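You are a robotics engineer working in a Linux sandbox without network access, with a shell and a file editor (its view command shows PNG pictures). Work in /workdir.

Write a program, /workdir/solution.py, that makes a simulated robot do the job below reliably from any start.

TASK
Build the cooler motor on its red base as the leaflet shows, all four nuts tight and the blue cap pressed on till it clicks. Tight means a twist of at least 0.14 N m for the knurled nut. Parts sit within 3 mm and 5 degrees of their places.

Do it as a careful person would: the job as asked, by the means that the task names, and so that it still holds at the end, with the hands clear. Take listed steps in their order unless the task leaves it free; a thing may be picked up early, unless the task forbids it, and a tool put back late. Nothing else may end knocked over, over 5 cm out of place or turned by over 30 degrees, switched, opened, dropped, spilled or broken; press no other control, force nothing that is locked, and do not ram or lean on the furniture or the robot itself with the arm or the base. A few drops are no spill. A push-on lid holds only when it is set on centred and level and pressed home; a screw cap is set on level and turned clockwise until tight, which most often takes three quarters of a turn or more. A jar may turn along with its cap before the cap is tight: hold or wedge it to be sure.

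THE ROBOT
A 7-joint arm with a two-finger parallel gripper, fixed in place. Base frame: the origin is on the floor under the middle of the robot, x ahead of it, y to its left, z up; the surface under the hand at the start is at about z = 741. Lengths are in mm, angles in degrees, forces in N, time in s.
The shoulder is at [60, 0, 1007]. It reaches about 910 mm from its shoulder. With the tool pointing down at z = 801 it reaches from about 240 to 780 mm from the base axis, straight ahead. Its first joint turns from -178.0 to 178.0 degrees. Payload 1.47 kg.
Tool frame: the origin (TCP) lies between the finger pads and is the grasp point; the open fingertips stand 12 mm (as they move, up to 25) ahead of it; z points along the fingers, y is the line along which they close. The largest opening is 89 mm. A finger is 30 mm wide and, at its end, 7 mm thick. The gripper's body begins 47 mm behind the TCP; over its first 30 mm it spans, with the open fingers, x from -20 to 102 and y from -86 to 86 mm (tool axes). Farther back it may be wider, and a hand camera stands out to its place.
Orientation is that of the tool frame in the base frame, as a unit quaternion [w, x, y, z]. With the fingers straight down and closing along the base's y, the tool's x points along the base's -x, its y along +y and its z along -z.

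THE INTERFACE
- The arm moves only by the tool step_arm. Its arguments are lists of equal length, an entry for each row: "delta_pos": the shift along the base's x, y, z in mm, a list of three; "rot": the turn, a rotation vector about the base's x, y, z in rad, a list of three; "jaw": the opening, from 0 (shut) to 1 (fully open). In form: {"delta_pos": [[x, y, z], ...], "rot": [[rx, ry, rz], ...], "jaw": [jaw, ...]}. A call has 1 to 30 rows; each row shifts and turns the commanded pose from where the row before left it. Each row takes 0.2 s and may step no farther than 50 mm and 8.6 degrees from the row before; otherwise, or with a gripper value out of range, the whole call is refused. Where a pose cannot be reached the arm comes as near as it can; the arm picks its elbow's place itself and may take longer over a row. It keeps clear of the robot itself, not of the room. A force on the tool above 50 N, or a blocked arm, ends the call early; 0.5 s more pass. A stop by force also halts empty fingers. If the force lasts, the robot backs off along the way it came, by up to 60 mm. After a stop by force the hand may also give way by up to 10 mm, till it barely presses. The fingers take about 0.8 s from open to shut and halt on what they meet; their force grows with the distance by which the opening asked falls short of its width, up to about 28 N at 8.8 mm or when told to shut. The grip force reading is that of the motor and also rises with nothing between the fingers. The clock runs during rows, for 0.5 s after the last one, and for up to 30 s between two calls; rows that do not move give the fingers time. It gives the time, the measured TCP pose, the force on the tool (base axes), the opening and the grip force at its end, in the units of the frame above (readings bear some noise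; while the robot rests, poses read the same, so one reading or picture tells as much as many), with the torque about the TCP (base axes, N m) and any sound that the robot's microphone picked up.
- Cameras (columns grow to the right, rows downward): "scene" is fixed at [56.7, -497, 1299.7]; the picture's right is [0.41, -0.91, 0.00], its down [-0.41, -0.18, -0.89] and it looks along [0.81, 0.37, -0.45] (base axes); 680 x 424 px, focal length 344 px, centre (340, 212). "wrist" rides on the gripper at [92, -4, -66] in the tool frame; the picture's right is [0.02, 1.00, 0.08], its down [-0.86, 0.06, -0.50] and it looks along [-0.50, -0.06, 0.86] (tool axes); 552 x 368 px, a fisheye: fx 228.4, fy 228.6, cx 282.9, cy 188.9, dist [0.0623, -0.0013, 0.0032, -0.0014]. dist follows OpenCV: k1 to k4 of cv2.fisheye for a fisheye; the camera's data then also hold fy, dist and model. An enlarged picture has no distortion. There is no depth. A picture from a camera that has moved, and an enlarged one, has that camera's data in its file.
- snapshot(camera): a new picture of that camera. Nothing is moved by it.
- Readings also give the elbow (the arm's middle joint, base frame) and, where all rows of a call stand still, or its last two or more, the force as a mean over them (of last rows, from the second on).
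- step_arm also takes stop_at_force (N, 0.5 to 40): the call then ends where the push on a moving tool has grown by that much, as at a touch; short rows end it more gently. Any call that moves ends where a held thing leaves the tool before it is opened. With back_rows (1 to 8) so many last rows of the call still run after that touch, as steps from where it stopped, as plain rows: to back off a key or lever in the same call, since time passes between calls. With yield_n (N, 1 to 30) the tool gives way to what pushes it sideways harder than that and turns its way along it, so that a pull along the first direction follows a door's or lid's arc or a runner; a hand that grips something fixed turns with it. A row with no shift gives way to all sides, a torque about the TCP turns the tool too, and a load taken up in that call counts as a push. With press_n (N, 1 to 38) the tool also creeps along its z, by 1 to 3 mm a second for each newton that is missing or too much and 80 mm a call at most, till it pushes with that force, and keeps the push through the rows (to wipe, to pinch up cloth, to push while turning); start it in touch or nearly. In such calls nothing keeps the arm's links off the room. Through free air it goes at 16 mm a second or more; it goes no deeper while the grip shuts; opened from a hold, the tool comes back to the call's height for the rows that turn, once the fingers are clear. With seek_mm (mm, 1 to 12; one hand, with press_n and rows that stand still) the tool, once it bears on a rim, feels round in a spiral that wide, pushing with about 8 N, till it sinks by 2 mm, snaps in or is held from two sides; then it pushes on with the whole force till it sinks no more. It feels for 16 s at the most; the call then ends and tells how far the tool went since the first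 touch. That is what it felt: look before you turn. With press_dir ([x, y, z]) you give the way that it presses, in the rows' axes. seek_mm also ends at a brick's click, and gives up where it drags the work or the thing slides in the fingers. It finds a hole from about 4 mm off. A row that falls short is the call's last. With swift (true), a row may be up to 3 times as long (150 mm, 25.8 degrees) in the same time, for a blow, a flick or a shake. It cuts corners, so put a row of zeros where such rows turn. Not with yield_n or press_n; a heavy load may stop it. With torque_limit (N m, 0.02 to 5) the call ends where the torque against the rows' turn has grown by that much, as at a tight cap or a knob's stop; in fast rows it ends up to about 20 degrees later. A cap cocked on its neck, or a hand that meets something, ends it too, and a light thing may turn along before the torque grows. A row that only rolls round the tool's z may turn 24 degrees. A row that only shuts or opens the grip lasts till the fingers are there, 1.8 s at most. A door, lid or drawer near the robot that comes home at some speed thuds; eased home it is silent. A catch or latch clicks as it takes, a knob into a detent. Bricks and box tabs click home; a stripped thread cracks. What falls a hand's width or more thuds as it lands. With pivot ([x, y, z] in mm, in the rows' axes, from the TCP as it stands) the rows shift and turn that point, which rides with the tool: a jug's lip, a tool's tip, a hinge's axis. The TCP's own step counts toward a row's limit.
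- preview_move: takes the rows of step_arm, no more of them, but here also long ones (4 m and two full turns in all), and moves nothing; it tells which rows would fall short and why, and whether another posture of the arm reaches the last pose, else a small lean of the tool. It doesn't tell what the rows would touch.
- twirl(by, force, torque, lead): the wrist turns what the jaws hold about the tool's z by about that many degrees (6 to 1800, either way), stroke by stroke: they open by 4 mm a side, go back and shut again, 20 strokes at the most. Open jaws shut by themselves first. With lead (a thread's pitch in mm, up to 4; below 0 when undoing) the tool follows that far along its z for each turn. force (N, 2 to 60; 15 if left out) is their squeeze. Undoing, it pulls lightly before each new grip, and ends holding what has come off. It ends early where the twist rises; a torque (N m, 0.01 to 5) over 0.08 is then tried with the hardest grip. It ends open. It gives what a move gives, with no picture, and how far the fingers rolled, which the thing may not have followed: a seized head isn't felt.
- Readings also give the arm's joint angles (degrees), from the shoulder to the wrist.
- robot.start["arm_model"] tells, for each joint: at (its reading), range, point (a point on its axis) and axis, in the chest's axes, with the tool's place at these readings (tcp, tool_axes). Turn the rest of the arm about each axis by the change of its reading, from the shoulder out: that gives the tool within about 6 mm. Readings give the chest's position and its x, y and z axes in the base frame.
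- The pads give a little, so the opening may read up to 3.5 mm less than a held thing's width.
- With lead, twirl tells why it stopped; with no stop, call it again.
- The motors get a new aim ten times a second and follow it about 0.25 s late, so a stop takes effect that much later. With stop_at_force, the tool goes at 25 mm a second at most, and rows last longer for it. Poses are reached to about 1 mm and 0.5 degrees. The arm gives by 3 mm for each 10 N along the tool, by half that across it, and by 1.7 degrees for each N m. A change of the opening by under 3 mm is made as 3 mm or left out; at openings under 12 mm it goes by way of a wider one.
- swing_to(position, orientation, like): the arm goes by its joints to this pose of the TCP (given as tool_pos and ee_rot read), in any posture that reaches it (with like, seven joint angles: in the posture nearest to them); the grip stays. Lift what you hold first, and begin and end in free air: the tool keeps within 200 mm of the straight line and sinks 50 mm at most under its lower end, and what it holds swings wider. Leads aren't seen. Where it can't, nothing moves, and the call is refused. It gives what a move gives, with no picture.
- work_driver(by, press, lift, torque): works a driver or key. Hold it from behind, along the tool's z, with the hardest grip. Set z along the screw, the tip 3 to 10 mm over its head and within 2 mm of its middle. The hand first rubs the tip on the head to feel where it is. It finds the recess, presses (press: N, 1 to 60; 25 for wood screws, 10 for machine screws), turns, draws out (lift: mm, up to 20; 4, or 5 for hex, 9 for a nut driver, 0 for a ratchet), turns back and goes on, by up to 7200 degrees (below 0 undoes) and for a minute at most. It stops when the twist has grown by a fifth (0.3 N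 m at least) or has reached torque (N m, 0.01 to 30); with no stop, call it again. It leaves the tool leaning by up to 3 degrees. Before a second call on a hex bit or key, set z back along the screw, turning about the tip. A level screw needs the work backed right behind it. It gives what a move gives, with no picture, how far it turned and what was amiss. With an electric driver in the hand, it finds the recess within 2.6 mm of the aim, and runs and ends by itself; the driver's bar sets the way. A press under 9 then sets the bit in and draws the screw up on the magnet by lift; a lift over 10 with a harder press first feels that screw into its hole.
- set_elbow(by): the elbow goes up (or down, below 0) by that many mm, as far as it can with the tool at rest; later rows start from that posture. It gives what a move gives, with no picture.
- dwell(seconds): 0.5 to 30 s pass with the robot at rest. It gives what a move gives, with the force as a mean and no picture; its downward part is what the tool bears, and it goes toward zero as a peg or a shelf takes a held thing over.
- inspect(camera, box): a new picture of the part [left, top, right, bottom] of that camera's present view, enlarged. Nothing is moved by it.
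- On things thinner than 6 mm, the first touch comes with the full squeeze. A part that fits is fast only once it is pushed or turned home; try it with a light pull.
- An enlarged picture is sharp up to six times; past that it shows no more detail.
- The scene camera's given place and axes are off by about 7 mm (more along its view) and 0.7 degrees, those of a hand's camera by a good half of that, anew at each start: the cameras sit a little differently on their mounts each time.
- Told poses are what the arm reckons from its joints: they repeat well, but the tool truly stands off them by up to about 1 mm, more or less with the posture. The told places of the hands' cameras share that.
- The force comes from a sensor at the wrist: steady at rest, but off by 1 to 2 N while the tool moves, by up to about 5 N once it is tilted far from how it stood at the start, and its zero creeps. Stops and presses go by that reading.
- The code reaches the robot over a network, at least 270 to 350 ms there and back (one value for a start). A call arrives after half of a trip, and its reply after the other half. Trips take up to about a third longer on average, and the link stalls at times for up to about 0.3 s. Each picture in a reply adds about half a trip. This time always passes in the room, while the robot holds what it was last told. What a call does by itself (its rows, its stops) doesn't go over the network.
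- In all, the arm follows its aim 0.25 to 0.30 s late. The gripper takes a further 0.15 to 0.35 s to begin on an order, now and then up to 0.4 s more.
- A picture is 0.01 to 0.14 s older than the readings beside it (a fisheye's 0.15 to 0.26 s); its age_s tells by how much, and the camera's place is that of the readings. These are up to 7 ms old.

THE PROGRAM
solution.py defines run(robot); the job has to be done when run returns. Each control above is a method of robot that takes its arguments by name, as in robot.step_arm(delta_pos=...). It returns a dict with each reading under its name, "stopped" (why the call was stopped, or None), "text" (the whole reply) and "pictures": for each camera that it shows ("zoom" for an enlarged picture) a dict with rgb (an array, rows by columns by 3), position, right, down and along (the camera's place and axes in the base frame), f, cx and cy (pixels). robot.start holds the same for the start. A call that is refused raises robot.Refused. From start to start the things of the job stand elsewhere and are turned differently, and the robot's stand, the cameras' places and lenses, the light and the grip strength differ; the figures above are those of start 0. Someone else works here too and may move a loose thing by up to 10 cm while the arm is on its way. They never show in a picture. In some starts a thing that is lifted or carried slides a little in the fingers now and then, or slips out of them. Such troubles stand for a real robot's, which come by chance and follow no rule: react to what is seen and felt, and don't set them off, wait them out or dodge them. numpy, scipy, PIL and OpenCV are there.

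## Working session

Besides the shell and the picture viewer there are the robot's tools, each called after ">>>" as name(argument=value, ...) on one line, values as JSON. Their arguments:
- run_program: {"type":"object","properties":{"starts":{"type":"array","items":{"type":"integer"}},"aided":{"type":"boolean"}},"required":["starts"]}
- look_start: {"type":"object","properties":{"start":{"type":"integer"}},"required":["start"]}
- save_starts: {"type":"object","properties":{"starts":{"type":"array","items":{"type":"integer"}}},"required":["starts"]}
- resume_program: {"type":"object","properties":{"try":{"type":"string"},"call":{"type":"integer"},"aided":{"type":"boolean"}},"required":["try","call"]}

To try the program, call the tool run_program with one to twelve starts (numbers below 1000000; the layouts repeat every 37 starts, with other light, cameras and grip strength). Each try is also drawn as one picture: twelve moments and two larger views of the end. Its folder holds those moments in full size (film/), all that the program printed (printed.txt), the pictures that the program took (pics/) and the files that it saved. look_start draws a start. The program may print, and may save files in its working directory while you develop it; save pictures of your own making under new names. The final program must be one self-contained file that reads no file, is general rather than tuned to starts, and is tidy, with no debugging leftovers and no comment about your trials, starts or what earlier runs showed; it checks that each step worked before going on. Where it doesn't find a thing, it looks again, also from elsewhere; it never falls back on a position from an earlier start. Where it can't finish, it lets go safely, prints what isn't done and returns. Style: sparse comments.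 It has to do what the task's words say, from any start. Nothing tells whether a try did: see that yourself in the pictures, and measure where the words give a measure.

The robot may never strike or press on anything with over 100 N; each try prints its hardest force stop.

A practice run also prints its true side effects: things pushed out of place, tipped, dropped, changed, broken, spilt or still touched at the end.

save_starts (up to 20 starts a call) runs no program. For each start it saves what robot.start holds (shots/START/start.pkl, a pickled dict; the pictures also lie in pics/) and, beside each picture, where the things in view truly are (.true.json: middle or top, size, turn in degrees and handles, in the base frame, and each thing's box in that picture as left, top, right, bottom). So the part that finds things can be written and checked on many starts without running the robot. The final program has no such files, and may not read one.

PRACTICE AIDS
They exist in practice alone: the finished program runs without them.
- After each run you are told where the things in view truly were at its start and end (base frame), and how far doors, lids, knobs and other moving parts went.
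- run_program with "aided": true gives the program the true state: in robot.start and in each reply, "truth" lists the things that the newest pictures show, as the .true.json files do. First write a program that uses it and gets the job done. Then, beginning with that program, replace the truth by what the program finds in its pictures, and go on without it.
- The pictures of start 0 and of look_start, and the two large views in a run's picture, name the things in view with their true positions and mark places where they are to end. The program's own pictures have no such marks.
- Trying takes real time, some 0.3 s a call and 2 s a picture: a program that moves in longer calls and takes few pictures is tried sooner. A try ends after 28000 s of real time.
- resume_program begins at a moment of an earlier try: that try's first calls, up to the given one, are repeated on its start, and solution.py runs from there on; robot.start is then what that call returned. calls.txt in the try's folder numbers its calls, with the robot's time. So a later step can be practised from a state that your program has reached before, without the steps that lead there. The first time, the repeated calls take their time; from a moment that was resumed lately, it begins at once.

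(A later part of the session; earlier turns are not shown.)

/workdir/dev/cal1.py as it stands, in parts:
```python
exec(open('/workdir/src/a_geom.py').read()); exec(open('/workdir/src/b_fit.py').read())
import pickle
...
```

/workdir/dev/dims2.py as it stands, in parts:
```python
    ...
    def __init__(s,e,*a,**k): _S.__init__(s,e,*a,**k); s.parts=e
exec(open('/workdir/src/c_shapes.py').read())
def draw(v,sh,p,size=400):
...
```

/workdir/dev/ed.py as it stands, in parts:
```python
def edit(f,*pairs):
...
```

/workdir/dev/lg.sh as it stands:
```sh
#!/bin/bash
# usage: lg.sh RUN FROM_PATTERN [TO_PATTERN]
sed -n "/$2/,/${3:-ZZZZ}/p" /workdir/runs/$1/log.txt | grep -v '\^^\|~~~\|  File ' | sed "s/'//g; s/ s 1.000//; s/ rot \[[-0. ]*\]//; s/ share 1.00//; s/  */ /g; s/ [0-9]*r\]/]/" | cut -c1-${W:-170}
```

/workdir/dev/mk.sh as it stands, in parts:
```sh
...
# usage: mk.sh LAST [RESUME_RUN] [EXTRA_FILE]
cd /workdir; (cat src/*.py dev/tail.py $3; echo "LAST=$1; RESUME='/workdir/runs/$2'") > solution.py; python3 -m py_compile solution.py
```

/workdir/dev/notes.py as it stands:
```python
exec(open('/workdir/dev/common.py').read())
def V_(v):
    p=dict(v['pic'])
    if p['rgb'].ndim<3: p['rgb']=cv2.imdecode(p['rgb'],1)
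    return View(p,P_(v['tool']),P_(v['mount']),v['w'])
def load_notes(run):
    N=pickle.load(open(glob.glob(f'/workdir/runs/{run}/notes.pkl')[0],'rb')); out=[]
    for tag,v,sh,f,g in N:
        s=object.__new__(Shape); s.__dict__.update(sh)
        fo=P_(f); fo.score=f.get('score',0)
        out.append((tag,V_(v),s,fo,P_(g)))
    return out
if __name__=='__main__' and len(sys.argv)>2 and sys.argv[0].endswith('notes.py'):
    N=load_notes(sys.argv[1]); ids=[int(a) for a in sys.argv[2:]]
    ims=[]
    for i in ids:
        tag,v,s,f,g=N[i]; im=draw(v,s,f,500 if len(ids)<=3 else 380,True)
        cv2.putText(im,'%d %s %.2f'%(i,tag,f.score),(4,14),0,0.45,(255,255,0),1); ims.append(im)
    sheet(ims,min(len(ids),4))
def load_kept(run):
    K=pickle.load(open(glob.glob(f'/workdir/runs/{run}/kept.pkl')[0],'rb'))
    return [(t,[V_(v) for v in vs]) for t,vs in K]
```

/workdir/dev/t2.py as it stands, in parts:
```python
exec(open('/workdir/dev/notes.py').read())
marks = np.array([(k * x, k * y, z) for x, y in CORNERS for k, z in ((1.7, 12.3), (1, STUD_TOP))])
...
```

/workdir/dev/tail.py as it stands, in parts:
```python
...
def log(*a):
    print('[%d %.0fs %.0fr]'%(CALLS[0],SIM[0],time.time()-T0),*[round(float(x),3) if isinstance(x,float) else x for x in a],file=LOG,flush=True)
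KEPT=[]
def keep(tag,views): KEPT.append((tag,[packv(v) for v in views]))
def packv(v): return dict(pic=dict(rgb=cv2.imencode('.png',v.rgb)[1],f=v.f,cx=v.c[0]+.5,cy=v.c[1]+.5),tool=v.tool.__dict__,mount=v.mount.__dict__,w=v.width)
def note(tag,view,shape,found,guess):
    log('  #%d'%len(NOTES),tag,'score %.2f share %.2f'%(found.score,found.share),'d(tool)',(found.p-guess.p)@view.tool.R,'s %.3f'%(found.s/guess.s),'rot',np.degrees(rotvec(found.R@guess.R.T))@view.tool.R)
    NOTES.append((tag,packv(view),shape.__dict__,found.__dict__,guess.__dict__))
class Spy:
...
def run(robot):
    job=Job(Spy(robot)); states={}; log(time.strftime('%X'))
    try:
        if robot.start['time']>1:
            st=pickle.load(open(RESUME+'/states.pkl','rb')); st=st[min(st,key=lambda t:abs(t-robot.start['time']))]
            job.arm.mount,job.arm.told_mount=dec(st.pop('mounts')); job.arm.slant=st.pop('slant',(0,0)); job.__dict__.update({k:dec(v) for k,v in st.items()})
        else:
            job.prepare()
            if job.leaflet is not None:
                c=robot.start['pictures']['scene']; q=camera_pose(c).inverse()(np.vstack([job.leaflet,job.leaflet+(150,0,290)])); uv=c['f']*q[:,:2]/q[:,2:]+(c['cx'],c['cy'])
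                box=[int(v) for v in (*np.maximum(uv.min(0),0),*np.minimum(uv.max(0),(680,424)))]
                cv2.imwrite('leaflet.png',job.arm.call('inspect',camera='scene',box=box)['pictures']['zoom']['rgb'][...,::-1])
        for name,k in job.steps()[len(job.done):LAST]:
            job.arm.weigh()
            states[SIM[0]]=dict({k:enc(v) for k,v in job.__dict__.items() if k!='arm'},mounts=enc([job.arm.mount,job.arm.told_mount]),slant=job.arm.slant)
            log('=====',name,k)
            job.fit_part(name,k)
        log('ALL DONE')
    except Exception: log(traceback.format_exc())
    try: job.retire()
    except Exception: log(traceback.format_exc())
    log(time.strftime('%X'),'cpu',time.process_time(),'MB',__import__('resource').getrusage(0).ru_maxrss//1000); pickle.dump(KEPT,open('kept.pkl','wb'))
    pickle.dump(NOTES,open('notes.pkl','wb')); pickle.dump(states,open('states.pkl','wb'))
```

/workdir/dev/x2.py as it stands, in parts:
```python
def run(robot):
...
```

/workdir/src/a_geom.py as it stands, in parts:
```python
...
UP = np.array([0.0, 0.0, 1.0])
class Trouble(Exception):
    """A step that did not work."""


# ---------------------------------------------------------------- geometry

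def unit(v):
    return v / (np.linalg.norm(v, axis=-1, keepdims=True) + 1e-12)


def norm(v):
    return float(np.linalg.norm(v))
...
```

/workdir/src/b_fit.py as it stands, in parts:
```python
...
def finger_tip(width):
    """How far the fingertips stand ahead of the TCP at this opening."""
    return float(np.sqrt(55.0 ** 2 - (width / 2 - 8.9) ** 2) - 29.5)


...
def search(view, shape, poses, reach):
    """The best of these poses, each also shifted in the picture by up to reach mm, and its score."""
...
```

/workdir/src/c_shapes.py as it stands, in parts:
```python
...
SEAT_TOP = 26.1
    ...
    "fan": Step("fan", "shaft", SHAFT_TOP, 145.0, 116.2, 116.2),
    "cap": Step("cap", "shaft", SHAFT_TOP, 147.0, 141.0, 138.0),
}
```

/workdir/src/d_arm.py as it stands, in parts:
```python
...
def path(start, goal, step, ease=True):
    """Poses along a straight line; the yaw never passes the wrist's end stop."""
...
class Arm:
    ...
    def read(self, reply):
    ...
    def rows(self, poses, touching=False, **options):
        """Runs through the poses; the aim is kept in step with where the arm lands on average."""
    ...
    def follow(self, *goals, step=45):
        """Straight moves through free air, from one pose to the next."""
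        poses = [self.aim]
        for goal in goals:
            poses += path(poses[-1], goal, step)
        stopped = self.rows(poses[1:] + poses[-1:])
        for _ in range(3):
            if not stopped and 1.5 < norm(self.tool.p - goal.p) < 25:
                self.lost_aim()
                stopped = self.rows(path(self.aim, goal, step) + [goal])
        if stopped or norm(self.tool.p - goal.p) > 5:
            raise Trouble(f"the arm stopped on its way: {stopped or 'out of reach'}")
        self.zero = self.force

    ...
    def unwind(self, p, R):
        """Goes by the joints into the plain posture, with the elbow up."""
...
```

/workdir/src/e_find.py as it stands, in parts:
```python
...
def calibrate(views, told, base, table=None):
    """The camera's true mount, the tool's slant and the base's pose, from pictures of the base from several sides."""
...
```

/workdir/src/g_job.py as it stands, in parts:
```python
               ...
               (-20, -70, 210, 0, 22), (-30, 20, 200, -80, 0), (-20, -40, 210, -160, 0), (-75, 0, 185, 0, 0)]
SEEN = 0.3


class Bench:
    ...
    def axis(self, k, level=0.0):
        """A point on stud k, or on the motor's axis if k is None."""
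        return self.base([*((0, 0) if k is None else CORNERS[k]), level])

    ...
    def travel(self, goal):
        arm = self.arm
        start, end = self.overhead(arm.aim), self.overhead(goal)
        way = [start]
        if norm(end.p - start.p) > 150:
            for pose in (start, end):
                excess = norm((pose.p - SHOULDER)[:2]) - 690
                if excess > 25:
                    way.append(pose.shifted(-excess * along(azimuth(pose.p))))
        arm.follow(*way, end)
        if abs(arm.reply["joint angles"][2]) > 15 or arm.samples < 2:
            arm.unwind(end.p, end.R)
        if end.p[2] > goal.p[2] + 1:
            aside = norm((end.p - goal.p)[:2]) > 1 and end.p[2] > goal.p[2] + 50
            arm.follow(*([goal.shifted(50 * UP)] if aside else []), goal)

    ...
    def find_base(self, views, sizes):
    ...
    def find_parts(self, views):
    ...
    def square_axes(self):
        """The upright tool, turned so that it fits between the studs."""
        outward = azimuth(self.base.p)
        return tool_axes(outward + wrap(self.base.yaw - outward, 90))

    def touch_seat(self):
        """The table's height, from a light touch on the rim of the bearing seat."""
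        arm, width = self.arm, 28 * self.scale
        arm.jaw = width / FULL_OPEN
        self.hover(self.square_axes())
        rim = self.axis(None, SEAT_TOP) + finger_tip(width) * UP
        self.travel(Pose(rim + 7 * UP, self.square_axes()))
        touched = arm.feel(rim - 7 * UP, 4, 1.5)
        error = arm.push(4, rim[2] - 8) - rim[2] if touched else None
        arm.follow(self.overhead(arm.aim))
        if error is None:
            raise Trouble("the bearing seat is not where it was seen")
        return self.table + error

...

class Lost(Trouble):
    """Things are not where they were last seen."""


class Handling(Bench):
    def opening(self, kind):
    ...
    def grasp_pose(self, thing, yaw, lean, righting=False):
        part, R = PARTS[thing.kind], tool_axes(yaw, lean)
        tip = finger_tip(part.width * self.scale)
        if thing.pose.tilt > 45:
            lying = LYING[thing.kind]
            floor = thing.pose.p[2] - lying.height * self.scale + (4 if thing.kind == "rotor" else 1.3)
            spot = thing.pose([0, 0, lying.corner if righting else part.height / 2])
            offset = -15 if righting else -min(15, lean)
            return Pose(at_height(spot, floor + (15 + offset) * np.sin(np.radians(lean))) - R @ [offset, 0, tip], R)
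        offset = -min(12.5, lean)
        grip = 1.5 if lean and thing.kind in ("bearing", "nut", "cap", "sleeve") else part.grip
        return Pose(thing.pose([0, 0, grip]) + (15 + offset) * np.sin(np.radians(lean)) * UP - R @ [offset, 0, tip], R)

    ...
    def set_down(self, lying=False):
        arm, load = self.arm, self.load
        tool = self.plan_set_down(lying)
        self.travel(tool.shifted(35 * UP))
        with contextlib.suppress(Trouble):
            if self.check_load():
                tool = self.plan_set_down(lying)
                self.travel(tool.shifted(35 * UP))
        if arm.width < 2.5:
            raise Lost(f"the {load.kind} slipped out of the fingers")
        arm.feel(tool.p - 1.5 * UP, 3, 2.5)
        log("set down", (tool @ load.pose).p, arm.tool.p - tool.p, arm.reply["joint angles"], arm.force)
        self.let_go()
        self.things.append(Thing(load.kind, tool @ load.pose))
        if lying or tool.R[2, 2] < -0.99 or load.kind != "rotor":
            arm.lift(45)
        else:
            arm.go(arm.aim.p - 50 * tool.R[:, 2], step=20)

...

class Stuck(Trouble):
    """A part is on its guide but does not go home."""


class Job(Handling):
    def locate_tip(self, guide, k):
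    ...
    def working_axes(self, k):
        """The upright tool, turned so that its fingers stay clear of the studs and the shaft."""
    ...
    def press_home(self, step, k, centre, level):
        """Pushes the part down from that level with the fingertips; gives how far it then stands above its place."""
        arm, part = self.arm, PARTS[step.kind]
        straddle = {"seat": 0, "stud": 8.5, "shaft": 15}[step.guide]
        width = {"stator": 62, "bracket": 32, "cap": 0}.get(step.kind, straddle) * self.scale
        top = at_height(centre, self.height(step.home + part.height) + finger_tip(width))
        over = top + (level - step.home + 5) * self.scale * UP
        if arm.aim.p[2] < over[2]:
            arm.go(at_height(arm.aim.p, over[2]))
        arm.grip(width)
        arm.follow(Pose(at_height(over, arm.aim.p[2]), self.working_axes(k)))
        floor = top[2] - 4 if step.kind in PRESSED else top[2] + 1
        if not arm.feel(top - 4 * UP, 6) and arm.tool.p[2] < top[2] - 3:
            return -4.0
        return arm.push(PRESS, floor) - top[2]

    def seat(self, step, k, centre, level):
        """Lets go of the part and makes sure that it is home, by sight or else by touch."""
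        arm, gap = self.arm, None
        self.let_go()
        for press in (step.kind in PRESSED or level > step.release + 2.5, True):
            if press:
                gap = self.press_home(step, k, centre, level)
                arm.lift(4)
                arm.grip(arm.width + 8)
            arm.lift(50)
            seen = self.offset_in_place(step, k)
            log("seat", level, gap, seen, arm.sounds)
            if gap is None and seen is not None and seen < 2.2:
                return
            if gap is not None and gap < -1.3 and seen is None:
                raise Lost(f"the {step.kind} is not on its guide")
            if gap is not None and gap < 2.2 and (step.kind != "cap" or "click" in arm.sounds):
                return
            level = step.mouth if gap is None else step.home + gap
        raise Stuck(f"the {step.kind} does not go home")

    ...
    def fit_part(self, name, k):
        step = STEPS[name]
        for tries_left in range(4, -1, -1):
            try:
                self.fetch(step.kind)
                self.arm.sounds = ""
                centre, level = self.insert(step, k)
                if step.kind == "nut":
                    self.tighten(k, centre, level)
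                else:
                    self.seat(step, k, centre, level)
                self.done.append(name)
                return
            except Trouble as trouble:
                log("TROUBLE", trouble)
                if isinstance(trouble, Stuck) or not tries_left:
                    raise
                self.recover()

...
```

```bash
cd /workdir && cat > /tmp/e.py <<'E'
exec(open('/workdir/dev/ed.py').read())
edit('a_geom.py','''    """A step that did not work."""
''','''    """A step that did not work."""


class Lost(Trouble):
    """Things are not where they were last seen."""


class Stuck(Trouble):
    """A part is on its guide but does not go home."""
''')
edit('c_shapes.py','141.0, 138.0)','141.0, 136.8)')
edit('d_arm.py',
'''        poses = [self.aim]
        for goal in goals:
            poses += path(poses[-1], goal, step)
        stopped = self.rows(poses[1:] + poses[-1:])
''','''        poses, carrying = [self.aim], self.jaw == 0 and self.width > 2.5
        for goal in goals:
            poses += path(poses[-1], goal, min(step, 28) if carrying else step)
        stopped = self.rows(poses[1:] + poses[-1:])
        if stopped and "left the tool" in stopped:
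            log("SLIP", carrying, self.tool.p, goal.p)
            if carrying:
                raise Lost("the part slipped out of the fingers")
            return self.follow(*goals, step=step)
''')
edit('g_job.py',
'''class Lost(Trouble):
    """Things are not where they were last seen."""


''','',
'''class Stuck(Trouble):
    """A part is on its guide but does not go home."""


''','',
'''SEEN = 0.3
''','''SEEN = 0.3
AHEAD = 4.0  # The hand's body fits between the studs with the motor's axis this far on the camera's side of the TCP.
''',
'''            arm.unwind(end.p, end.R)
''','''            with contextlib.suppress(Trouble):
                arm.unwind(end.p, end.R)
''',
'''        rim = self.axis(None, SEAT_TOP) + finger_tip(width) * UP
''','''        rim = self.axis(None, SEAT_TOP) - self.square_axes() @ (AHEAD, 0, finger_tip(width))
''',
'''        if error is None:
''','''        log("touch error", error)
        if error is None or abs(error) > 3:
''',
'''        offset = -min(12.5, lean)
''','''        offset = AHEAD if not lean and thing.kind in ("bearing", "stator") else -min(12.5, lean)
''',
'''        over = top + (level''','''        top -= (step.guide == "seat") * AHEAD * self.working_axes(k)[:, 0]
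        over = top + (level''',
'''(step.kind != "cap" or "click" in arm.sounds)''','''(step.kind != "cap" or "snap" in arm.sounds or "click" in arm.sounds)''',
'range(4, -1, -1)','range(7, -1, -1)')
edit('dev/tail.py',
('KEPT=[]','def packv'),'''KEPT=open('kept.pkl','wb'); NOTEF=open('notes.pkl','wb')
def keep(tag,views): pickle.dump((tag,[packv(v) for v in views]),KEPT); KEPT.flush()
''',
'''    NOTES.append((tag,packv(view),shape.__dict__,found.__dict__,guess.__dict__))''','''    NOTES.append(0); pickle.dump((tag,packv(view),shape.__dict__,found.__dict__,guess.__dict__),NOTEF); NOTEF.flush()''',
('            if job.leaflet is not None','        for name,k in job.steps'),'',
'''            log('=====',name,k)
''','''            pickle.dump(states,open('states.pkl','wb'))
            log('=====',name,k,__import__('resource').getrusage(0).ru_maxrss//1000,'MB')
''',
("; pickle.dump(KEPT,open",None),"\n")
edit('dev/notes.py',
"def load_notes(run):\n    N=pickle.load(open(glob.glob(f'/workdir/runs/{run}/notes.pkl')[0],'rb')); out=[]",
"""def stream(f):
    f=open(glob.glob(f)[0],'rb'); out=[]
    while True:
        try: x=pickle.load(f)
        except Exception: return out
        out+=x if isinstance(x,list) else [x]
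def load_notes(run):
    N=stream(f'/workdir/runs/{run}/notes.pkl'); out=[]""",
"pickle.load(open(glob.glob(f'/workdir/runs/{run}/kept.pkl')[0],'rb'))","stream(f'/workdir/runs/{run}/kept.pkl')")
E
python3 /tmp/e.py && cat >> dev/notes.py <<'E'
def dec(x):
    if isinstance(x,tuple) and len(x)==2 and isinstance(x[0],str) and x[0] in ('P','T'):
        o=object.__new__(Pose if x[0]=='P' else Thing); o.__dict__.update({k:dec(v) for k,v in x[1].items()}); return o
    if isinstance(x,list): return [dec(v) for v in x]
    return x
def load_job(run,i=0):
    st=pickle.load(open(f'/workdir/runs/{run}/states.pkl','rb')); st=st[sorted(st)[i]]
    job=object.__new__(Job); job.arm=object.__new__(Arm)
    job.arm.mount,job.arm.told_mount=dec(st.pop('mounts')); job.arm.slant=st.pop('slant',(0,0)); job.__dict__.update({k:dec(v) for k,v in st.items()})
    return job
E
cat > dev/t1.py <<'E'
exec(open('/workdir/dev/notes.py').read())
import resource
job=load_job('018_start10'); K=load_kept('018_start10'); print([k[0] for k in K],resource.getrusage(0).ru_maxrss//1000)
t=time.time(); calibrate(K[1][1],job.arm.told_mount,job.base); print(time.time()-t)
t=time.time(); job.find_base(K[0][1],(0.96,1,1.04)); print(time.time()-t)
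t=time.time(); job.things=[]; job.find_parts(K[2][1]); print(time.time()-t,resource.getrusage(0).ru_maxrss//1000)
E
python3 dev/t1.py | cut -c1-300; free -m; dev/mk.sh 20
```

```text
['survey', 'calibration', 'survey', 'survey', 'survey', 'survey', 'survey'] 164
calibrated [  0.65  -1.71  -2.46  -0.15  -0.35   0.16   0.13  -0.07 656.82 -85.65 731.     1.11  96.51] 0.08419641069249532
1.4471361637115479
5.3579418659210205
things [('board', 596, 104, 0.85), ('stand', 449, -243, 0.62), ('fan', 749, -198, 0.96), ('stator', 598, -226, 0.87), ('bracket', 736, -423, 0.87), ('rotor', 449, -243, 0.49), ('bearing', 623, 324, 0.88), ('bearing', 798, -5, 0.83), ('nut', 723, 69, 0.93), ('nut', 696, 207, 0.92), ('nut', 776, 206, 
36.17766284942627 261
               total        used        free      shared  buff/cache   available
Mem:            3984         355        3476          13         375        3629
Swap:              0           0           0
```

```bash
cd /workdir && cat > dev/t1.py <<'E'
exec(open('/workdir/dev/notes.py').read())
import cProfile,pstats
job=load_job('018_start10'); K=load_kept('018_start10')
job.things=[]; cProfile.run('job.find_parts(K[2][1])','/tmp/p'); pstats.Stats('/tmp/p').sort_stats('cumtime').print_stats(14)
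E
python3 dev/t1.py | cut -c1-130 | tail -18
```

```text
   ncalls  tottime  percall  cumtime  percall filename:lineno(function)
        1    0.000    0.000   34.781   34.781 {built-in method builtins.exec}
        1    0.000    0.000   34.781   34.781 <string>:1(<module>)
        1    0.001    0.001   34.781   34.781 /workdir/src/g_job.py:171(find_parts)
       11    0.030    0.003   34.779    3.162 /workdir/src/g_job.py:156(find)
      121    0.617    0.005   32.467    0.268 /workdir/src/e_find.py:15(scan)
      121    0.025    0.000   22.024    0.182 /workdir/src/e_find.py:4(top_view)
     2396    0.484    0.000   21.596    0.009 /workdir/src/b_fit.py:42(shows)
    23960    5.914    0.000   19.968    0.001 /workdir/src/b_fit.py:71(behind_box)
    73634   14.642    0.000   14.642    0.000 {method 'reduce' of 'numpy.ufunc' objects}
     3520    8.033    0.002    8.033    0.002 {filter2D}
    24081    0.021    0.000    7.040    0.000 {method 'min' of 'numpy.ndarray' objects}
    25379    0.022    0.000    7.017    0.000 {method 'max' of 'numpy.ndarray' objects}
```

>>> run_program(starts=[7,14,19,25,5,8,15], aided=true)

```text
start 7: the program ran to its end; ended at 1544 s after 748 calls; force stops 0; side effects: none; picture: runs/021_start7/film.png
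truly, at the start (base frame, mm): motor base middle [597.0, -114.0, 801.0], turned -69.0 degrees; sealed bearing middle [800.0, -31.0, 754.0], turned -75.0 degrees; sealed bearing middle [795.0, 62.0, 754.0], turned -123.0 degrees; stud spacer middle [492.0, 188.0, 772.0], turned 159.0 degrees; stud spacer middle [534.0, 151.0, 772.0], turned 115.0 degrees; stud spacer middle [566.0, 125.0, 772.0], turned 140.0 degrees; stud spacer middle [586.0, 81.0, 772.0], turned 86.0 degrees; stud spacer middle [547.0, 233.0, 772.0], turned -4.0 degrees; stud spacer middle [558.0, 180.0, 772.0], turned -77.0 degrees; stud spacer middle [591.0, 174.0, 772.0], turned 7.0 degrees; stud spacer middle [599.0, 110.0, 772.0], turned 19.0 degrees; rewound stator middle [638.0, -251.0, 770.0], turned -84.0 degrees; motor rotor middle [514.0, -360.0, 814.0], turned 178.0 degrees; bearing bracket middle [743.0, -236.0, 756.0], turned -74.0 degrees; shaft sleeve middle [734.0, 77.0, 758.0], turned -90.0 degrees; cooling fan middle [625.0, -389.0, 760.0], turned -105.0 degrees
truly, at the end (base frame, mm): motor base middle [597.0, -114.0, 801.0], turned -69.0 degrees; stud spacer middle [556.0, -95.0, 819.0], turned 117.0 degrees; stud spacer middle [615.0, -73.0, 775.0], turned -127.0 degrees; stud spacer middle [615.0, -73.0, 819.0], turned 41.0 degrees; rewound stator middle [597.0, -114.0, 797.0], turned -69.0 degrees; motor rotor middle [597.0, -114.0, 832.0], turned -124.0 degrees; bearing bracket middle [596.0, -114.0, 839.0], turned -69.0 degrees; cooling fan middle [596.0, -114.0, 875.0], turned -114.0 degrees; knurled nut middle [579.0, -155.0, 843.0], turned -163.0 degrees; knurled nut middle [556.0, -96.0, 843.0], turned 83.0 degrees; knurled nut middle [615.0, -73.0, 843.0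], turned 97.0 degrees; shaft cap middle [597.0, -114.0, 895.0], turned -96.0 degrees; peg board middle [559.0, 153.0, 759.0], turned -57.0 degrees

start 14: the program ran to its end; ended at 1518 s after 714 calls; force stops 0; side effects: none; picture: runs/021_start14/film.png
truly, at the start (base frame, mm): motor base middle [652.0, -13.0, 782.0], turned -133.0 degrees; sealed bearing middle [753.0, 54.0, 736.0], turned -87.0 degrees; sealed bearing middle [773.0, 153.0, 736.0], turned -85.0 degrees; stud spacer middle [621.0, 275.0, 754.0], turned 25.0 degrees; stud spacer middle [616.0, 245.0, 754.0], turned -174.0 degrees; stud spacer middle [610.0, 192.0, 754.0], turned 91.0 degrees; stud spacer middle [628.0, 174.0, 754.0], turned 178.0 degrees; stud spacer middle [688.0, 268.0, 754.0], turned 74.0 degrees; stud spacer middle [659.0, 266.0, 754.0], turned 99.0 degrees; stud spacer middle [662.0, 198.0, 754.0], turned 3.0 degrees; stud spacer middle [655.0, 150.0, 754.0], turned -111.0 degrees; rewound stator middle [485.0, -142.0, 752.0], turned -98.0 degrees; motor rotor middle [583.0, -254.0, 795.0], turned -123.0 degrees; bearing bracket middle [606.0, -144.0, 738.0], turned -95.0 degrees; shaft sleeve middle [880.0, 188.0, 740.0], turned -80.0 degrees; cooling fan middle [700.0, -299.0, 742.0], turned -78.0 degrees
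truly, at the end (base frame, mm): motor base middle [652.0, -13.0, 782.0], turned -133.0 degrees; stud spacer middle [650.0, 31.0, 800.0], turned 71.0 degrees; stud spacer middle [608.0, -14.0, 800.0], turned 92.0 degrees; stud spacer middle [650.0, 31.0, 757.0], turned 58.0 degrees; stud spacer middle [608.0, -14.0, 757.0], turned -112.0 degrees; rewound stator middle [652.0, -13.0, 778.0], turned -133.0 degrees; motor rotor middle [652.0, -13.0, 813.0], turned -141.0 degrees; bearing bracket middle [652.0, -13.0, 819.0], turned -133.0 degrees; cooling fan middle [652.0, -13.0, 855.0], turned -42.0 degrees; knurled nut middle [650.0, 31.0, 824.0], turned 73.0 degrees; knurled nut middle [654.0, -56.0, 824.0], turned 133.0 degrees; knurled nut middle [608.0, -15.0, 824.0], turned 86.0 degrees; shaft cap middle [652.0, -13.0, 874.0], turned -157.0 degrees; rotor block middle [582.0, -253.0, 740.0], turned -68.0 degrees; peg board middle [651.0, 225.0, 741.0], turned -94.0 degrees

start 19: the program ran to its end; ended at 1745 s after 894 calls; force stops 0; side effects: none; picture: runs/021_start19/film.png
truly, at the start (base frame, mm): motor base middle [716.0, -21.0, 793.0], turned -95.0 degrees; sealed bearing middle [712.0, 76.0, 746.0], turned -95.0 degrees; sealed bearing middle [779.0, 162.0, 746.0], turned -79.0 degrees; stud spacer middle [603.0, 252.0, 765.0], turned 70.0 degrees; stud spacer middle [602.0, 207.0, 765.0], turned -41.0 degrees; stud spacer middle [591.0, 167.0, 765.0], turned 92.0 degrees; stud spacer middle [570.0, 121.0, 765.0], turned -61.0 degrees; stud spacer middle [642.0, 202.0, 765.0], turned 141.0 degrees; stud spacer middle [621.0, 183.0, 765.0], turned -1.0 degrees; stud spacer middle [643.0, 137.0, 765.0], turned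 106.0 degrees; stud spacer middle [602.0, 117.0, 765.0], turned -122.0 degrees; rewound stator middle [486.0, -88.0, 762.0], turned -75.0 degrees; motor rotor middle [573.0, -215.0, 807.0], turned 82.0 degrees; bearing bracket middle [701.0, -190.0, 748.0], turned -88.0 degrees; shaft sleeve middle [826.0, 161.0, 750.0], turned -98.0 degrees; cooling fan middle [715.0, -329.0, 752.0], turned -139.0 degrees
truly, at the end (base frame, mm): motor base middle [716.0, -21.0, 793.0], turned -95.0 degrees; stud spacer middle [681.0, -49.0, 812.0], turned -105.0 degrees; stud spacer middle [745.0, -55.0, 812.0], turned 43.0 degrees; stud spacer middle [682.0, -50.0, 767.0], turned -22.0 degrees; stud spacer middle [687.0, 14.0, 812.0], turned 4.0 degrees; stud spacer middle [687.0, 14.0, 767.0], turned -112.0 degrees; rewound stator middle [716.0, -21.0, 789.0], turned -95.0 degrees; motor rotor middle [716.0, -21.0, 825.0], turned 100.0 degrees; bearing bracket middle [716.0, -21.0, 832.0], turned -95.0 degrees; cooling fan middle [716.0, -20.0, 869.0], turned -132.0 degrees; knurled nut middle [687.0, 14.0, 837.0], turned 21.0 degrees; knurled nut middle [681.0, -49.0, 836.0], turned 111.0 degrees; knurled nut middle [745.0, -55.0, 837.0], turned 33.0 degrees; shaft cap middle [716.0, -21.0, 888.0], turned -117.0 degrees; peg board middle [615.0, 164.0, 751.0], turned -106.0 degrees; rotor block middle [572.0, -215.0, 750.0], turned -52.0 degrees

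start 25: the program ran to its end; ended at 1561 s after 755 calls; force stops 0; side effects: none; picture: runs/021_start25/film.png
truly, at the start (base frame, mm): motor base middle [679.0, 48.0, 792.0], turned -87.0 degrees; sealed bearing middle [753.0, 191.0, 743.0], turned -80.0 degrees; sealed bearing middle [690.0, 155.0, 743.0], turned -85.0 degrees; stud spacer middle [541.0, 357.0, 762.0], turned -91.0 degrees; stud spacer middle [516.0, 299.0, 762.0], turned -25.0 degrees; stud spacer middle [506.0, 255.0, 762.0], turned 180.0 degrees; stud spacer middle [533.0, 200.0, 762.0], turned -6.0 degrees; stud spacer middle [592.0, 340.0, 762.0], turned -119.0 degrees; stud spacer middle [569.0, 292.0, 762.0], turned -57.0 degrees; stud spacer middle [575.0, 242.0, 762.0], turned 142.0 degrees; stud spacer middle [575.0, 202.0, 762.0], turned -82.0 degrees; rewound stator middle [489.0, -2.0, 760.0], turned -105.0 degrees; motor rotor middle [514.0, -107.0, 806.0], turned -5.0 degrees; bearing bracket middle [766.0, -95.0, 745.0], turned -88.0 degrees; shaft sleeve middle [683.0, 310.0, 747.0], turned -119.0 degrees; cooling fan middle [879.0, -228.0, 749.0], turned -118.0 degrees
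truly, at the end (base frame, mm): motor base middle [678.0, 48.0, 792.0], turned -87.0 degrees; stud spacer middle [644.0, 79.0, 765.0], turned -157.0 degrees; stud spacer middle [648.0, 14.0, 765.0], turned -60.0 degrees; stud spacer middle [644.0, 79.0, 810.0], turned 33.0 degrees; stud spacer middle [647.0, 14.0, 810.0], turned 5.0 degrees; rewound stator middle [679.0, 47.0, 788.0], turned -88.0 degrees; motor rotor middle [679.0, 48.0, 825.0], turned 10.0 degrees; bearing bracket middle [679.0, 48.0, 831.0], turned -87.0 degrees; cooling fan middle [678.0, 48.0, 869.0], turned -87.0 degrees; knurled nut middle [644.0, 79.0, 836.0], turned 12.0 degrees; knurled nut middle [647.0, 14.0, 836.0], turned 112.0 degrees; shaft cap middle [679.0, 48.0, 889.0], turned -180.0 degrees; rotor block middle [513.0, -107.0, 747.0], turned -86.0 degrees; peg board middle [551.0, 282.0, 748.0], turned -94.0 degrees

start 5: the program ran to its end; ended at 1358 s after 680 calls; force stops 0; side effects: none; picture: runs/021_start5/film.png
truly, at the start (base frame, mm): motor base middle [615.0, -31.0, 793.0], turned -108.0 degrees; sealed bearing middle [741.0, 88.0, 746.0], turned -96.0 degrees; sealed bearing middle [761.0, 147.0, 746.0], turned -67.0 degrees; stud spacer middle [548.0, 220.0, 764.0], turned 67.0 degrees; stud spacer middle [519.0, 194.0, 764.0], turned -113.0 degrees; stud spacer middle [475.0, 155.0, 764.0], turned 109.0 degrees; stud spacer middle [468.0, 104.0, 764.0], turned -14.0 degrees; stud spacer middle [583.0, 163.0, 764.0], turned 110.0 degrees; stud spacer middle [558.0, 155.0, 764.0], turned -10.0 degrees; stud spacer middle [489.0, 116.0, 764.0], turned -128.0 degrees; stud spacer middle [494.0, 71.0, 764.0], turned 125.0 degrees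; rewound stator middle [475.0, -122.0, 762.0], turned -74.0 degrees; motor rotor middle [450.0, -268.0, 807.0], turned 57.0 degrees; bearing bracket middle [753.0, -139.0, 748.0], turned -57.0 degrees; shaft sleeve middle [675.0, 224.0, 750.0], turned -72.0 degrees; cooling fan middle [783.0, -329.0, 752.0], turned -81.0 degrees
truly, at the end (base frame, mm): motor base middle [615.0, -31.0, 793.0], turned -108.0 degrees; rewound stator middle [615.0, -31.0, 789.0], turned -107.0 degrees; motor rotor middle [615.0, -31.0, 825.0], turned 74.0 degrees; bearing bracket middle [614.0, -31.0, 831.0], turned -18.0 degrees; cooling fan middle [614.0, -31.0, 868.0], turned -63.0 degrees; knurled nut middle [636.0, -71.0, 836.0], turned 54.0 degrees; knurled nut middle [594.0, 9.0, 836.0], turned 36.0 degrees; knurled nut middle [575.0, -52.0, 836.0], turned 102.0 degrees; shaft cap middle [615.0, -31.0, 888.0], turned -152.0 degrees; peg board middle [517.0, 148.0, 751.0], turned -137.0 degrees; rotor block middle [449.0, -267.0, 750.0], turned -45.0 degrees

start 8: the program ran to its end; ended at 2335 s after 1181 calls; force stops 0; side effects: none; picture: runs/021_start8/film.png
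truly, at the start (base frame, mm): motor base middle [655.0, 34.0, 788.0], turned -114.0 degrees; sealed bearing middle [746.0, 174.0, 740.0], turned -73.0 degrees; sealed bearing middle [733.0, 238.0, 740.0], turned -78.0 degrees; stud spacer middle [435.0, 199.0, 759.0], turned 176.0 degrees; stud spacer middle [434.0, 156.0, 759.0], turned -79.0 degrees; stud spacer middle [445.0, 120.0, 759.0], turned -99.0 degrees; stud spacer middle [425.0, 106.0, 759.0], turned -26.0 degrees; stud spacer middle [496.0, 228.0, 759.0], turned -67.0 degrees; stud spacer middle [485.0, 188.0, 759.0], turned -85.0 degrees; stud spacer middle [468.0, 131.0, 759.0], turned 36.0 degrees; stud spacer middle [481.0, 105.0, 759.0], turned -159.0 degrees; rewound stator middle [482.0, -56.0, 756.0], turned -105.0 degrees; motor rotor middle [632.0, -189.0, 801.0], turned 2.0 degrees; bearing bracket middle [728.0, -109.0, 742.0], turned -94.0 degrees; shaft sleeve middle [711.0, 352.0, 744.0], turned -102.0 degrees; cooling fan middle [795.0, -237.0, 746.0], turned -78.0 degrees
truly, at the end (base frame, mm): motor base middle [655.0, 34.0, 788.0], turned -114.0 degrees; stud spacer middle [697.0, 50.0, 806.0], turned -157.0 degrees; stud spacer middle [639.0, 76.0, 761.0], turned -53.0 degrees; stud spacer middle [612.0, 18.0, 761.0], turned -158.0 degrees; stud spacer middle [612.0, 18.0, 806.0], turned 41.0 degrees; stud spacer middle [639.0, 77.0, 806.0], turned -154.0 degrees; rewound stator middle [654.0, 34.0, 784.0], turned -114.0 degrees; motor rotor middle [655.0, 34.0, 820.0], turned -4.0 degrees; bearing bracket middle [655.0, 34.0, 826.0], turned -114.0 degrees; cooling fan middle [655.0, 34.0, 864.0], turned -24.0 degrees; knurled nut middle [639.0, 76.0, 831.0], turned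 157.0 degrees; knurled nut middle [613.0, 18.0, 831.0], turned 140.0 degrees; shaft cap middle [655.0, 34.0, 884.0], turned -135.0 degrees; peg board middle [463.0, 150.0, 745.0], turned -89.0 degrees; rotor block middle [631.0, -188.0, 744.0], turned -58.0 degrees

start 15: the program ran to its end; ended at 1471 s after 700 calls; force stops 0; side effects: none; picture: runs/021_start15/film.png
truly, at the start (base frame, mm): motor base middle [655.0, -28.0, 801.0], turned -77.0 degrees; sealed bearing middle [800.0, 149.0, 755.0], turned -89.0 degrees; sealed bearing middle [669.0, 206.0, 755.0], turned -83.0 degrees; stud spacer middle [503.0, 196.0, 773.0], turned -1.0 degrees; stud spacer middle [505.0, 160.0, 773.0], turned 153.0 degrees; stud spacer middle [519.0, 137.0, 773.0], turned 27.0 degrees; stud spacer middle [506.0, 92.0, 773.0], turned -44.0 degrees; stud spacer middle [520.0, 237.0, 773.0], turned -36.0 degrees; stud spacer middle [528.0, 177.0, 773.0], turned -74.0 degrees; stud spacer middle [543.0, 121.0, 773.0], turned 165.0 degrees; stud spacer middle [576.0, 118.0, 773.0], turned 95.0 degrees; rewound stator middle [521.0, -180.0, 770.0], turned -116.0 degrees; motor rotor middle [593.0, -306.0, 815.0], turned -84.0 degrees; bearing bracket middle [825.0, -267.0, 756.0], turned -92.0 degrees; shaft sleeve middle [653.0, 327.0, 758.0], turned -139.0 degrees; cooling fan middle [695.0, -166.0, 760.0], turned -91.0 degrees
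truly, at the end (base frame, mm): motor base middle [655.0, -28.0, 801.0], turned -77.0 degrees; stud spacer middle [692.0, -52.0, 819.0], turned 0.0 degrees; stud spacer middle [617.0, -5.0, 819.0], turned 50.0 degrees; stud spacer middle [631.0, -66.0, 819.0], turned 98.0 degrees; stud spacer middle [631.0, -66.0, 776.0], turned 169.0 degrees; stud spacer middle [617.0, -5.0, 776.0], turned 8.0 degrees; rewound stator middle [654.0, -29.0, 797.0], turned -77.0 degrees; motor rotor middle [654.0, -28.0, 833.0], turned -40.0 degrees; bearing bracket middle [654.0, -28.0, 839.0], turned -77.0 degrees; cooling fan middle [654.0, -28.0, 876.0], turned -77.0 degrees; knurled nut middle [631.0, -66.0, 844.0], turned -15.0 degrees; knurled nut middle [617.0, -5.0, 844.0], turned -121.0 degrees; knurled nut middle [692.0, -52.0, 844.0], turned -76.0 degrees; shaft cap middle [654.0, -28.0, 896.0], turned -120.0 degrees; peg board middle [529.0, 159.0, 759.0], turned -78.0 degrees
```

```bash
cd /workdir; awk '{if($4>m)m=$4}END{print m}' /tmp/mem.log; for s in 7 14 19 25 5 8 15; do echo "--- $s"; dev/lg.sh 021_start$s . | grep 'TROUBLE\|SLIP\|SLID\|ALL DONE\|Error\|Stuck\|Trouble\|touch error\|cpu\|PUSHED\|touched' | cut -c1-130; done
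```

```text
1184
--- 7
[54 85s] touch error -0.244
[210 414s] TROUBLE no rotor is found within reach
[231 441s] TROUBLE no rotor is found within reach
[266 535s] SLID [ 0.84 0.19 -1.1 ] [-0.23 0.16 0. ] 0.568 0.456
[314 625s] PUSHED 94.049
[339 667s] PUSHED 79.974
[450 873s] PUSHED 143.041
[746 1540s] ALL DONE
[748 1544s] 22:37:42 cpu 201.441 MB 190
--- 14
[53 87s] touch error 0.629
[106 202s] PUSHED 76.759
[150 291s] PUSHED 94.171
[239 467s] PUSHED 78.864
[365 708s] PUSHED 141.505
[481 990s] TROUBLE the nut is not where it was
[613 1323s] SLID [ 1.15 -0.05 -0.5 ] [-0.03 0.55 0. ] 0.469 0.435
[712 1512s] ALL DONE
[714 1517s] 22:33:58 cpu 62.385 MB 190
--- 19
[54 88s] touch error -0.224
[73 143s] PUSHED 24.045
[157 298s] PUSHED 93.979
[223 428s] PUSHED 38.492
[226 431s] SLID [ 3.61 -0.18 -0.53] [0.1 1.87 0. ] 0.685 0.771
[282 531s] PUSHED 89.641
[386 726s] PUSHED 145.289
[393 735s] PUSHED 145.389
[401 745s] PUSHED 145.289
[409 756s] PUSHED 145.588
[417 766s] PUSHED 145.475
[418 767s] TROUBLE the bearing does not find its guide
[465 852s] PUSHED 145.293
[473 863s] PUSHED 145.293
[479 871s] PUSHED 145.384
[487 882s] PUSHED 145.284
[495 893s] PUSHED 145.393
[496 894s] TROUBLE the bearing does not find its guide
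[543 980s] PUSHED 145.631
[551 990s] PUSHED 145.217
[559 1001s] PUSHED 145.316
[566 1009s] PUSHED 144.909
[737 1412s] SLID [ 0.08 -0. 0.01] [0. 0.23 0. ] 0.618 0.903
[794 1560s] SLID [ 1.53 -0.01 -1.28] [-0.01 -0.31 0. ] 0.602 0.575
[892 1740s] ALL DONE
[894 1745s] 22:42:07 cpu 76.604 MB 195
--- 25
[53 86s] touch error -0.322
[60 118s] TROUBLE the bearing is not where it was
[133 256s] PUSHED 94.609
[138 263s] PUSHED 73.211
[257 501s] PUSHED 35.334
[266 514s] PUSHED 24.296
[426 821s] PUSHED 145.095
[432 829s] PUSHED 144.992
[753 1556s] ALL DONE
[755 1561s] 22:32:19 cpu 71.959 MB 194
--- 5
[53 83s] touch error -0.562
[71 134s] PUSHED 24.718
[108 194s] PUSHED 94.372
[216 406s] PUSHED 35.853
[225 419s] PUSHED 23.533
[388 713s] PUSHED 143.606
[678 1353s] ALL DONE
[680 1358s] 22:31:04 cpu 54.959 MB 190
--- 8
[53 91s] touch error -0.632
[71 147s] PUSHED 24.277
[361 724s] PUSHED 145.325
[369 736s] PUSHED 145.839
[377 747s] PUSHED 145.154
[384 757s] PUSHED 145.928
[391 766s] PUSHED 146.032
[392 768s] TROUBLE the bearing does not find its guide
[438 858s] PUSHED 145.52
[446 869s] PUSHED 145.013
[453 879s] PUSHED 145.598
[460 888s] PUSHED 145.81
[467 898s] PUSHED 145.595
[468 899s] TROUBLE the bearing does not find its guide
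[513 987s] PUSHED 145.365
[521 999s] PUSHED 145.263
[529 1011s] PUSHED 145.264
[536 1021s] PUSHED 145.475
[544 1032s] PUSHED 145.666
[545 1033s] TROUBLE the bearing does not find its guide
[590 1121s] PUSHED 145.533
[597 1130s] PUSHED 145.422
[604 1140s] PUSHED 145.32
[611 1150s] PUSHED 145.423
[618 1159s] PUSHED 145.518
[619 1161s] TROUBLE the bearing does not find its guide
[665 1251s] PUSHED 145.446
[672 1260s] PUSHED 145.46
[680 1271s] PUSHED 145.161
[688 1282s] PUSHED 145.249
[696 1294s] PUSHED 145.362
[697 1296s] TROUBLE the bearing does not find its guide
[731 1365s] TROUBLE the bearing is not where it was
[771 1442s] PUSHED 145.37
[778 1452s] PUSHED 145.293
[786 1464s] PUSHED 145.194
[794 1475s] PUSHED 145.172
[802 1487s] PUSHED 145.288
[803 1489s] TROUBLE the bearing does not find its guide
[850 1581s] PUSHED 145.307
[858 1593s] PUSHED 144.802
[1179 2329s] ALL DONE
[1181 2334s] 22:59:46 cpu 123.312 MB 194
--- 15
[54 88s] touch error -0.134
[203 395s] PUSHED 46.638
[389 753s] PUSHED 144.066
[571 1202s] SLID [ 0.11 -0.71 -1.01] [-0.01 -0.39 0. ] 0.242 0.705
[698 1466s] ALL DONE
[700 1470s] 22:36:38 cpu 57.836 MB 191
```

```bash
cd /workdir && cat > dev/st.py <<'E'
import re,sys,glob,collections,numpy as np
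np.set_printoptions(precision=2,suppress=True,linewidth=200)
S=collections.defaultdict(list); G=collections.defaultdict(list); T=collections.defaultdict(list)
for f in sorted(glob.glob('/workdir/runs/%s*/log.txt'%sys.argv[1])):
    step=''
    for l in open(f):
        m=re.search(r'===== ([a-z ]+)',l)
        if m: step=m.group(1).strip()
        m=re.search(r'#\d+ (\w+) ?(\w*) score ([\d.]+)',l)
        if m: S[(m.group(1),m.group(2) if m.group(1) in('spot','hand') else step)].append(float(m.group(3)))
        m=re.search(r'\] seat (\S+) (\S+) (\S+)',l)
        if m: G[step].append([np.nan if x=='None' else float(x) for x in m.groups()])
        if '] things' in l:
            for k,s in re.findall(r"\('(\w+)', -?\d+, -?\d+, ([\d.]+)\)",l): T[k].append(float(s))
for kind in ('spot','hand','base','stud','shaft','fitted'):
    print(kind,'; '.join('%s %.2f/%.2f'%(k[1],min(v),np.median(v)) for k,v in S.items() if k[0]==kind))
print('things','; '.join('%s %.2f/%.2f'%(k,min(v),np.median(v)) for k,v in T.items()))
import warnings; warnings.simplefilter('ignore')
for k,v in G.items(): v=np.array(v); print(k,len(v),'min',np.nanmin(v,0),'max',np.nanmax(v,0),'none',np.isnan(v).sum(0))
E
python3 dev/st.py 021; dev/lg.sh 021_start8 '===== upper bearing' 'TROUBLE' | grep -v '#' | head -24;  dev/lg.sh 021_start8 '^.850 ' '=====' | grep -v '#' | head -40
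```

```text
spot bearing 0.05/0.82; spacer 0.38/0.69; stator 0.55/0.64; rotor 0.38/0.53; bracket 0.56/0.70; nut 0.09/0.90; sleeve 0.40/0.53; fan 0.52/0.79; cap 0.58/0.76
hand bearing 0.77/0.85; spacer 0.61/0.77; stator 0.57/0.61; rotor 0.35/0.64; bracket 0.58/0.73; nut 0.20/0.89; sleeve 0.15/0.65; fan 0.54/0.77; cap 0.57/0.66
base  0.73/0.77; lower bearing 0.71/0.77; lower spacer 0.73/0.78; stator 0.69/0.73; rotor 0.73/0.76; upper spacer 0.71/0.76; bracket 0.69/0.73; upper bearing 0.68/0.71; nut 0.62/0.70; sleeve 0.61/0.67; fan 0.60/0.65; cap 0.68/0.82
stud lower spacer 0.00/0.79; upper spacer 0.00/0.79; nut 0.00/0.79
shaft bracket 0.81/0.85; upper bearing 0.85/0.89; sleeve 0.77/0.83; fan 0.85/0.86; cap 0.73/0.76
fitted lower bearing 0.45/0.67; lower spacer 0.10/0.57; stator 0.31/0.43; rotor 0.31/0.43; upper spacer 0.20/0.61; bracket 0.50/0.55; upper bearing 0.41/0.54; nut 0.13/0.59; sleeve 0.33/0.37; fan 0.34/0.61; cap 0.47/0.58
things board 0.65/0.70; stand 0.70/0.82; fan 0.63/0.97; stator 0.74/0.85; bracket 0.75/0.81; rotor 0.51/0.60; bearing 0.82/0.89; nut 0.74/0.93; cap 0.57/0.81; spacer 0.77/0.87; sleeve 0.59/0.69
lower bearing 7 min [23.88 -0.39 -0.93] max [24.72  0.22  0.6 ] none [0 0 0]
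lower spacer 30 min [16.71 -0.35 -1.28] max [103.8    0.07   1.29] none [ 0 28  3]
stator 7 min [27.34   nan -0.46] max [27.99   nan  0.33] none [0 7 0]
rotor 9 min [19.02 -0.51 -0.81] max [52.   -0.29  3.77] none [0 7 0]
upper spacer 30 min [55.82 -0.05 -2.17] max [103.8   -0.05   2.33] none [ 0 28  1]
bracket 7 min [83.31   nan -0.86] max [84.22   nan  0.8 ] none [0 7 0]
upper bearing 7 min [141.5   -0.33  -0.85] max [144.99   0.41   1.24] none [0 0 0]
sleeve 7 min [98.63   nan -0.79] max [99.61   nan  0.14] none [0 7 0]
fan 7 min [116.14    nan  -0.68] max [116.69    nan   1.05] none [0 7 0]
cap 7 min [139.31  -0.49  -0.58] max [140.31   0.48   1.69] none [0 0 0]
[325 651s] ===== upper bearing None 194 MB
[325 651s] pick bearing [733.33 238.28 734.65] 0 0.256 49.488 12 False
[333 668s] grip 30.8 27.8 [-0.7 -0.7 -0.3] [-12.93 -0.03 27.02]
[339 685s] set down [496.87 317.4 734.65] [-0.15 0.11 0.14] [40.1, 27.1, -3.7, 122.2, 4.2, 18.9, -3.0] [-0.7 -0.4 0. ]
[341 689s] pick bearing [496.87 317.4 734.65] 0 13.0 36.0 0 False
[348 702s] grip 30.8 27.6 [-0.4 -0.6 0.2] [ 3.45 0.01 29.09]
[357 719s] down 140.8 145.944 [ 0.26 -0.45] [0. 0.2 1.1]
[358 721s] push [-0.5 -0.2 5.8] [-0.1 0.3 0. ] [-1. 0.12 -4. ]
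[359 722s] push [ 0.1 -0.1 9. ] [-0.4 0.3 -0.1] [-1.76 0.01 -7.54]
[360 723s] push [-0.4 -0.1 10.9] [-0.2 0.4 -0.5] [-2.26 -0.14 -8.54]
[361 724s] PUSHED 145.325
[365 731s] down 140.8 146.237 [0.61 0.23] [0.4 0.1 0.8]
[366 732s] push [0.4 0. 5.4] [-0.4 -0.4 -0.1] [-0.93 0.13 -3.9 ]
[367 734s] push [ 0.1 -0.1 9.7] [ 0.2 -0.3 -0.2] [-2.36 -0.02 -7.72]
[368 735s] push [ 0. 0.5 10.8] [ 0.3 -0.5 -0.4] [-2.72 0.13 -8.72]
[369 736s] PUSHED 145.839
[373 742s] down 140.8 145.848 [ 0.24 -0.48] [-0.1 -0.8 0.7]
[374 743s] push [-0.2 -0.5 5.9] [-0.1 -0.1 0. ] [-0.99 0.3 -4. ]
[375 744s] push [-0.4 -1. 9.1] [ 0.1 -0.1 -0.1] [-2.13 0.1 -7.47]
[376 746s] push [-0.4 -0.9 10.9] [ 0.1 -0.7 -0.7] [-2.57 0.38 -8.2 ]
[377 747s] PUSHED 145.154
[381 753s] down 140.8 146.151 [ 0.88 -0. ] [-0.1 0. 1. ]
[382 755s] push [0. 0.5 4.9] [-0.5 0.1 -0.3] [-1.22 -0.19 -3.7 ]
[383 756s] push [-0.4 0.7 10.2] [-0.4 0.6 -0.2] [-2.24 -0.59 -7.8 ]
[850 1581s] PUSHED 145.307
[854 1588s] down 140.8 145.322 [1.18 0.16] [0.5 0.4 1. ]
[855 1589s] push [0.9 0.1 5.6] [-0.3 -0.3 0. ] [-1.47 0.22 -4. ]
[856 1591s] push [ 0.4 -0.4 10. ] [ 0. -0.2 -0.1] [-2.43 0.09 -7.68]
[857 1592s] push [ 0.3 0.1 11.2] [ 0. -0.3 -0.5] [-2.6 0.06 -8.48]
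[858 1593s] PUSHED 144.802
[864 1603s] push [0.3 0.3 5.2] [-0.4 0.2 -0.2] [-0.7 0.09 -3.8 ]
[865 1604s] push [-0.1 0.2 10.2] [ 0.3 0.4 -0.3] [-2.21 -0.07 -7.7 ]
[866 1606s] push [-0.7 -0.2 15.2] [ 0. 0.3 -2.4] [ -3.31 0.01 -11.6 ]
[867 1607s] push [-0.6 -0.3 21.5] [ 0.2 0.3 -2.6] [ -4.64 -0.1 -17.4 ]
[868 1609s] push [-0.6 -0.1 25.2] [-0.1 0.4 -5.5] [ -5.89 -0.37 -20.5 ]
[869 1610s] push [ 0.3 0.4 26.1] [ -0.9 -0.2 -10.4] [ -5.99 0.16 -21.6 ]
[870 1611s] push [-0.2 0.2 26.6] [ -0.8 0.3 -16.2] [ -6.29 -0.24 -21.8 ]
[871 1613s] push [-0.1 -0.4 26.2] [ -0.7 0.6 -22.8] [ -6.73 -0.49 -21.2 ]
[872 1614s] push [ 0.4 0.3 26.1] [ -0.8 0. -28.1] [ -6.94 -0.03 -21.9 ]
[873 1615s] push [ 0.4 0.7 26.2] [ -1. 0.1 -34.8] [ -6.9 -0.05 -21.2 ]
[874 1617s] push [ 0.4 0. 26.3] [ -0.7 0.2 -39.9] [ -7.37 0.04 -22.1 ]
[875 1618s] push [ 1.2 0.2 25.7] [ -1.2 0.2 -46.7] [ -7.03 0.02 -21.3 ]
[876 1620s] push [-1. -0.4 26.4] [ -0.6 0.5 -52.9] [ -7.55 -0.23 -21.1 ]
[877 1621s] push [-0.4 -0.2 30.2] [ -0.6 0.3 -56.2] [ -8.13 -0.17 -23.8 ]
[878 1622s] push [-4.8 -0.2 38.4] [ -0.3 0.4 -56.3] [ -9.19 -0.36 -29.7 ]
[879 1624s] push [-1.8 -0.2 41.2] [ -0.7 -0.1 -56.3] [-10.81 0.04 -32.22]
[884 1631s] seat 144.802 0.114 0.636 
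[885 1633s] ===== nut 3 194 MB
```

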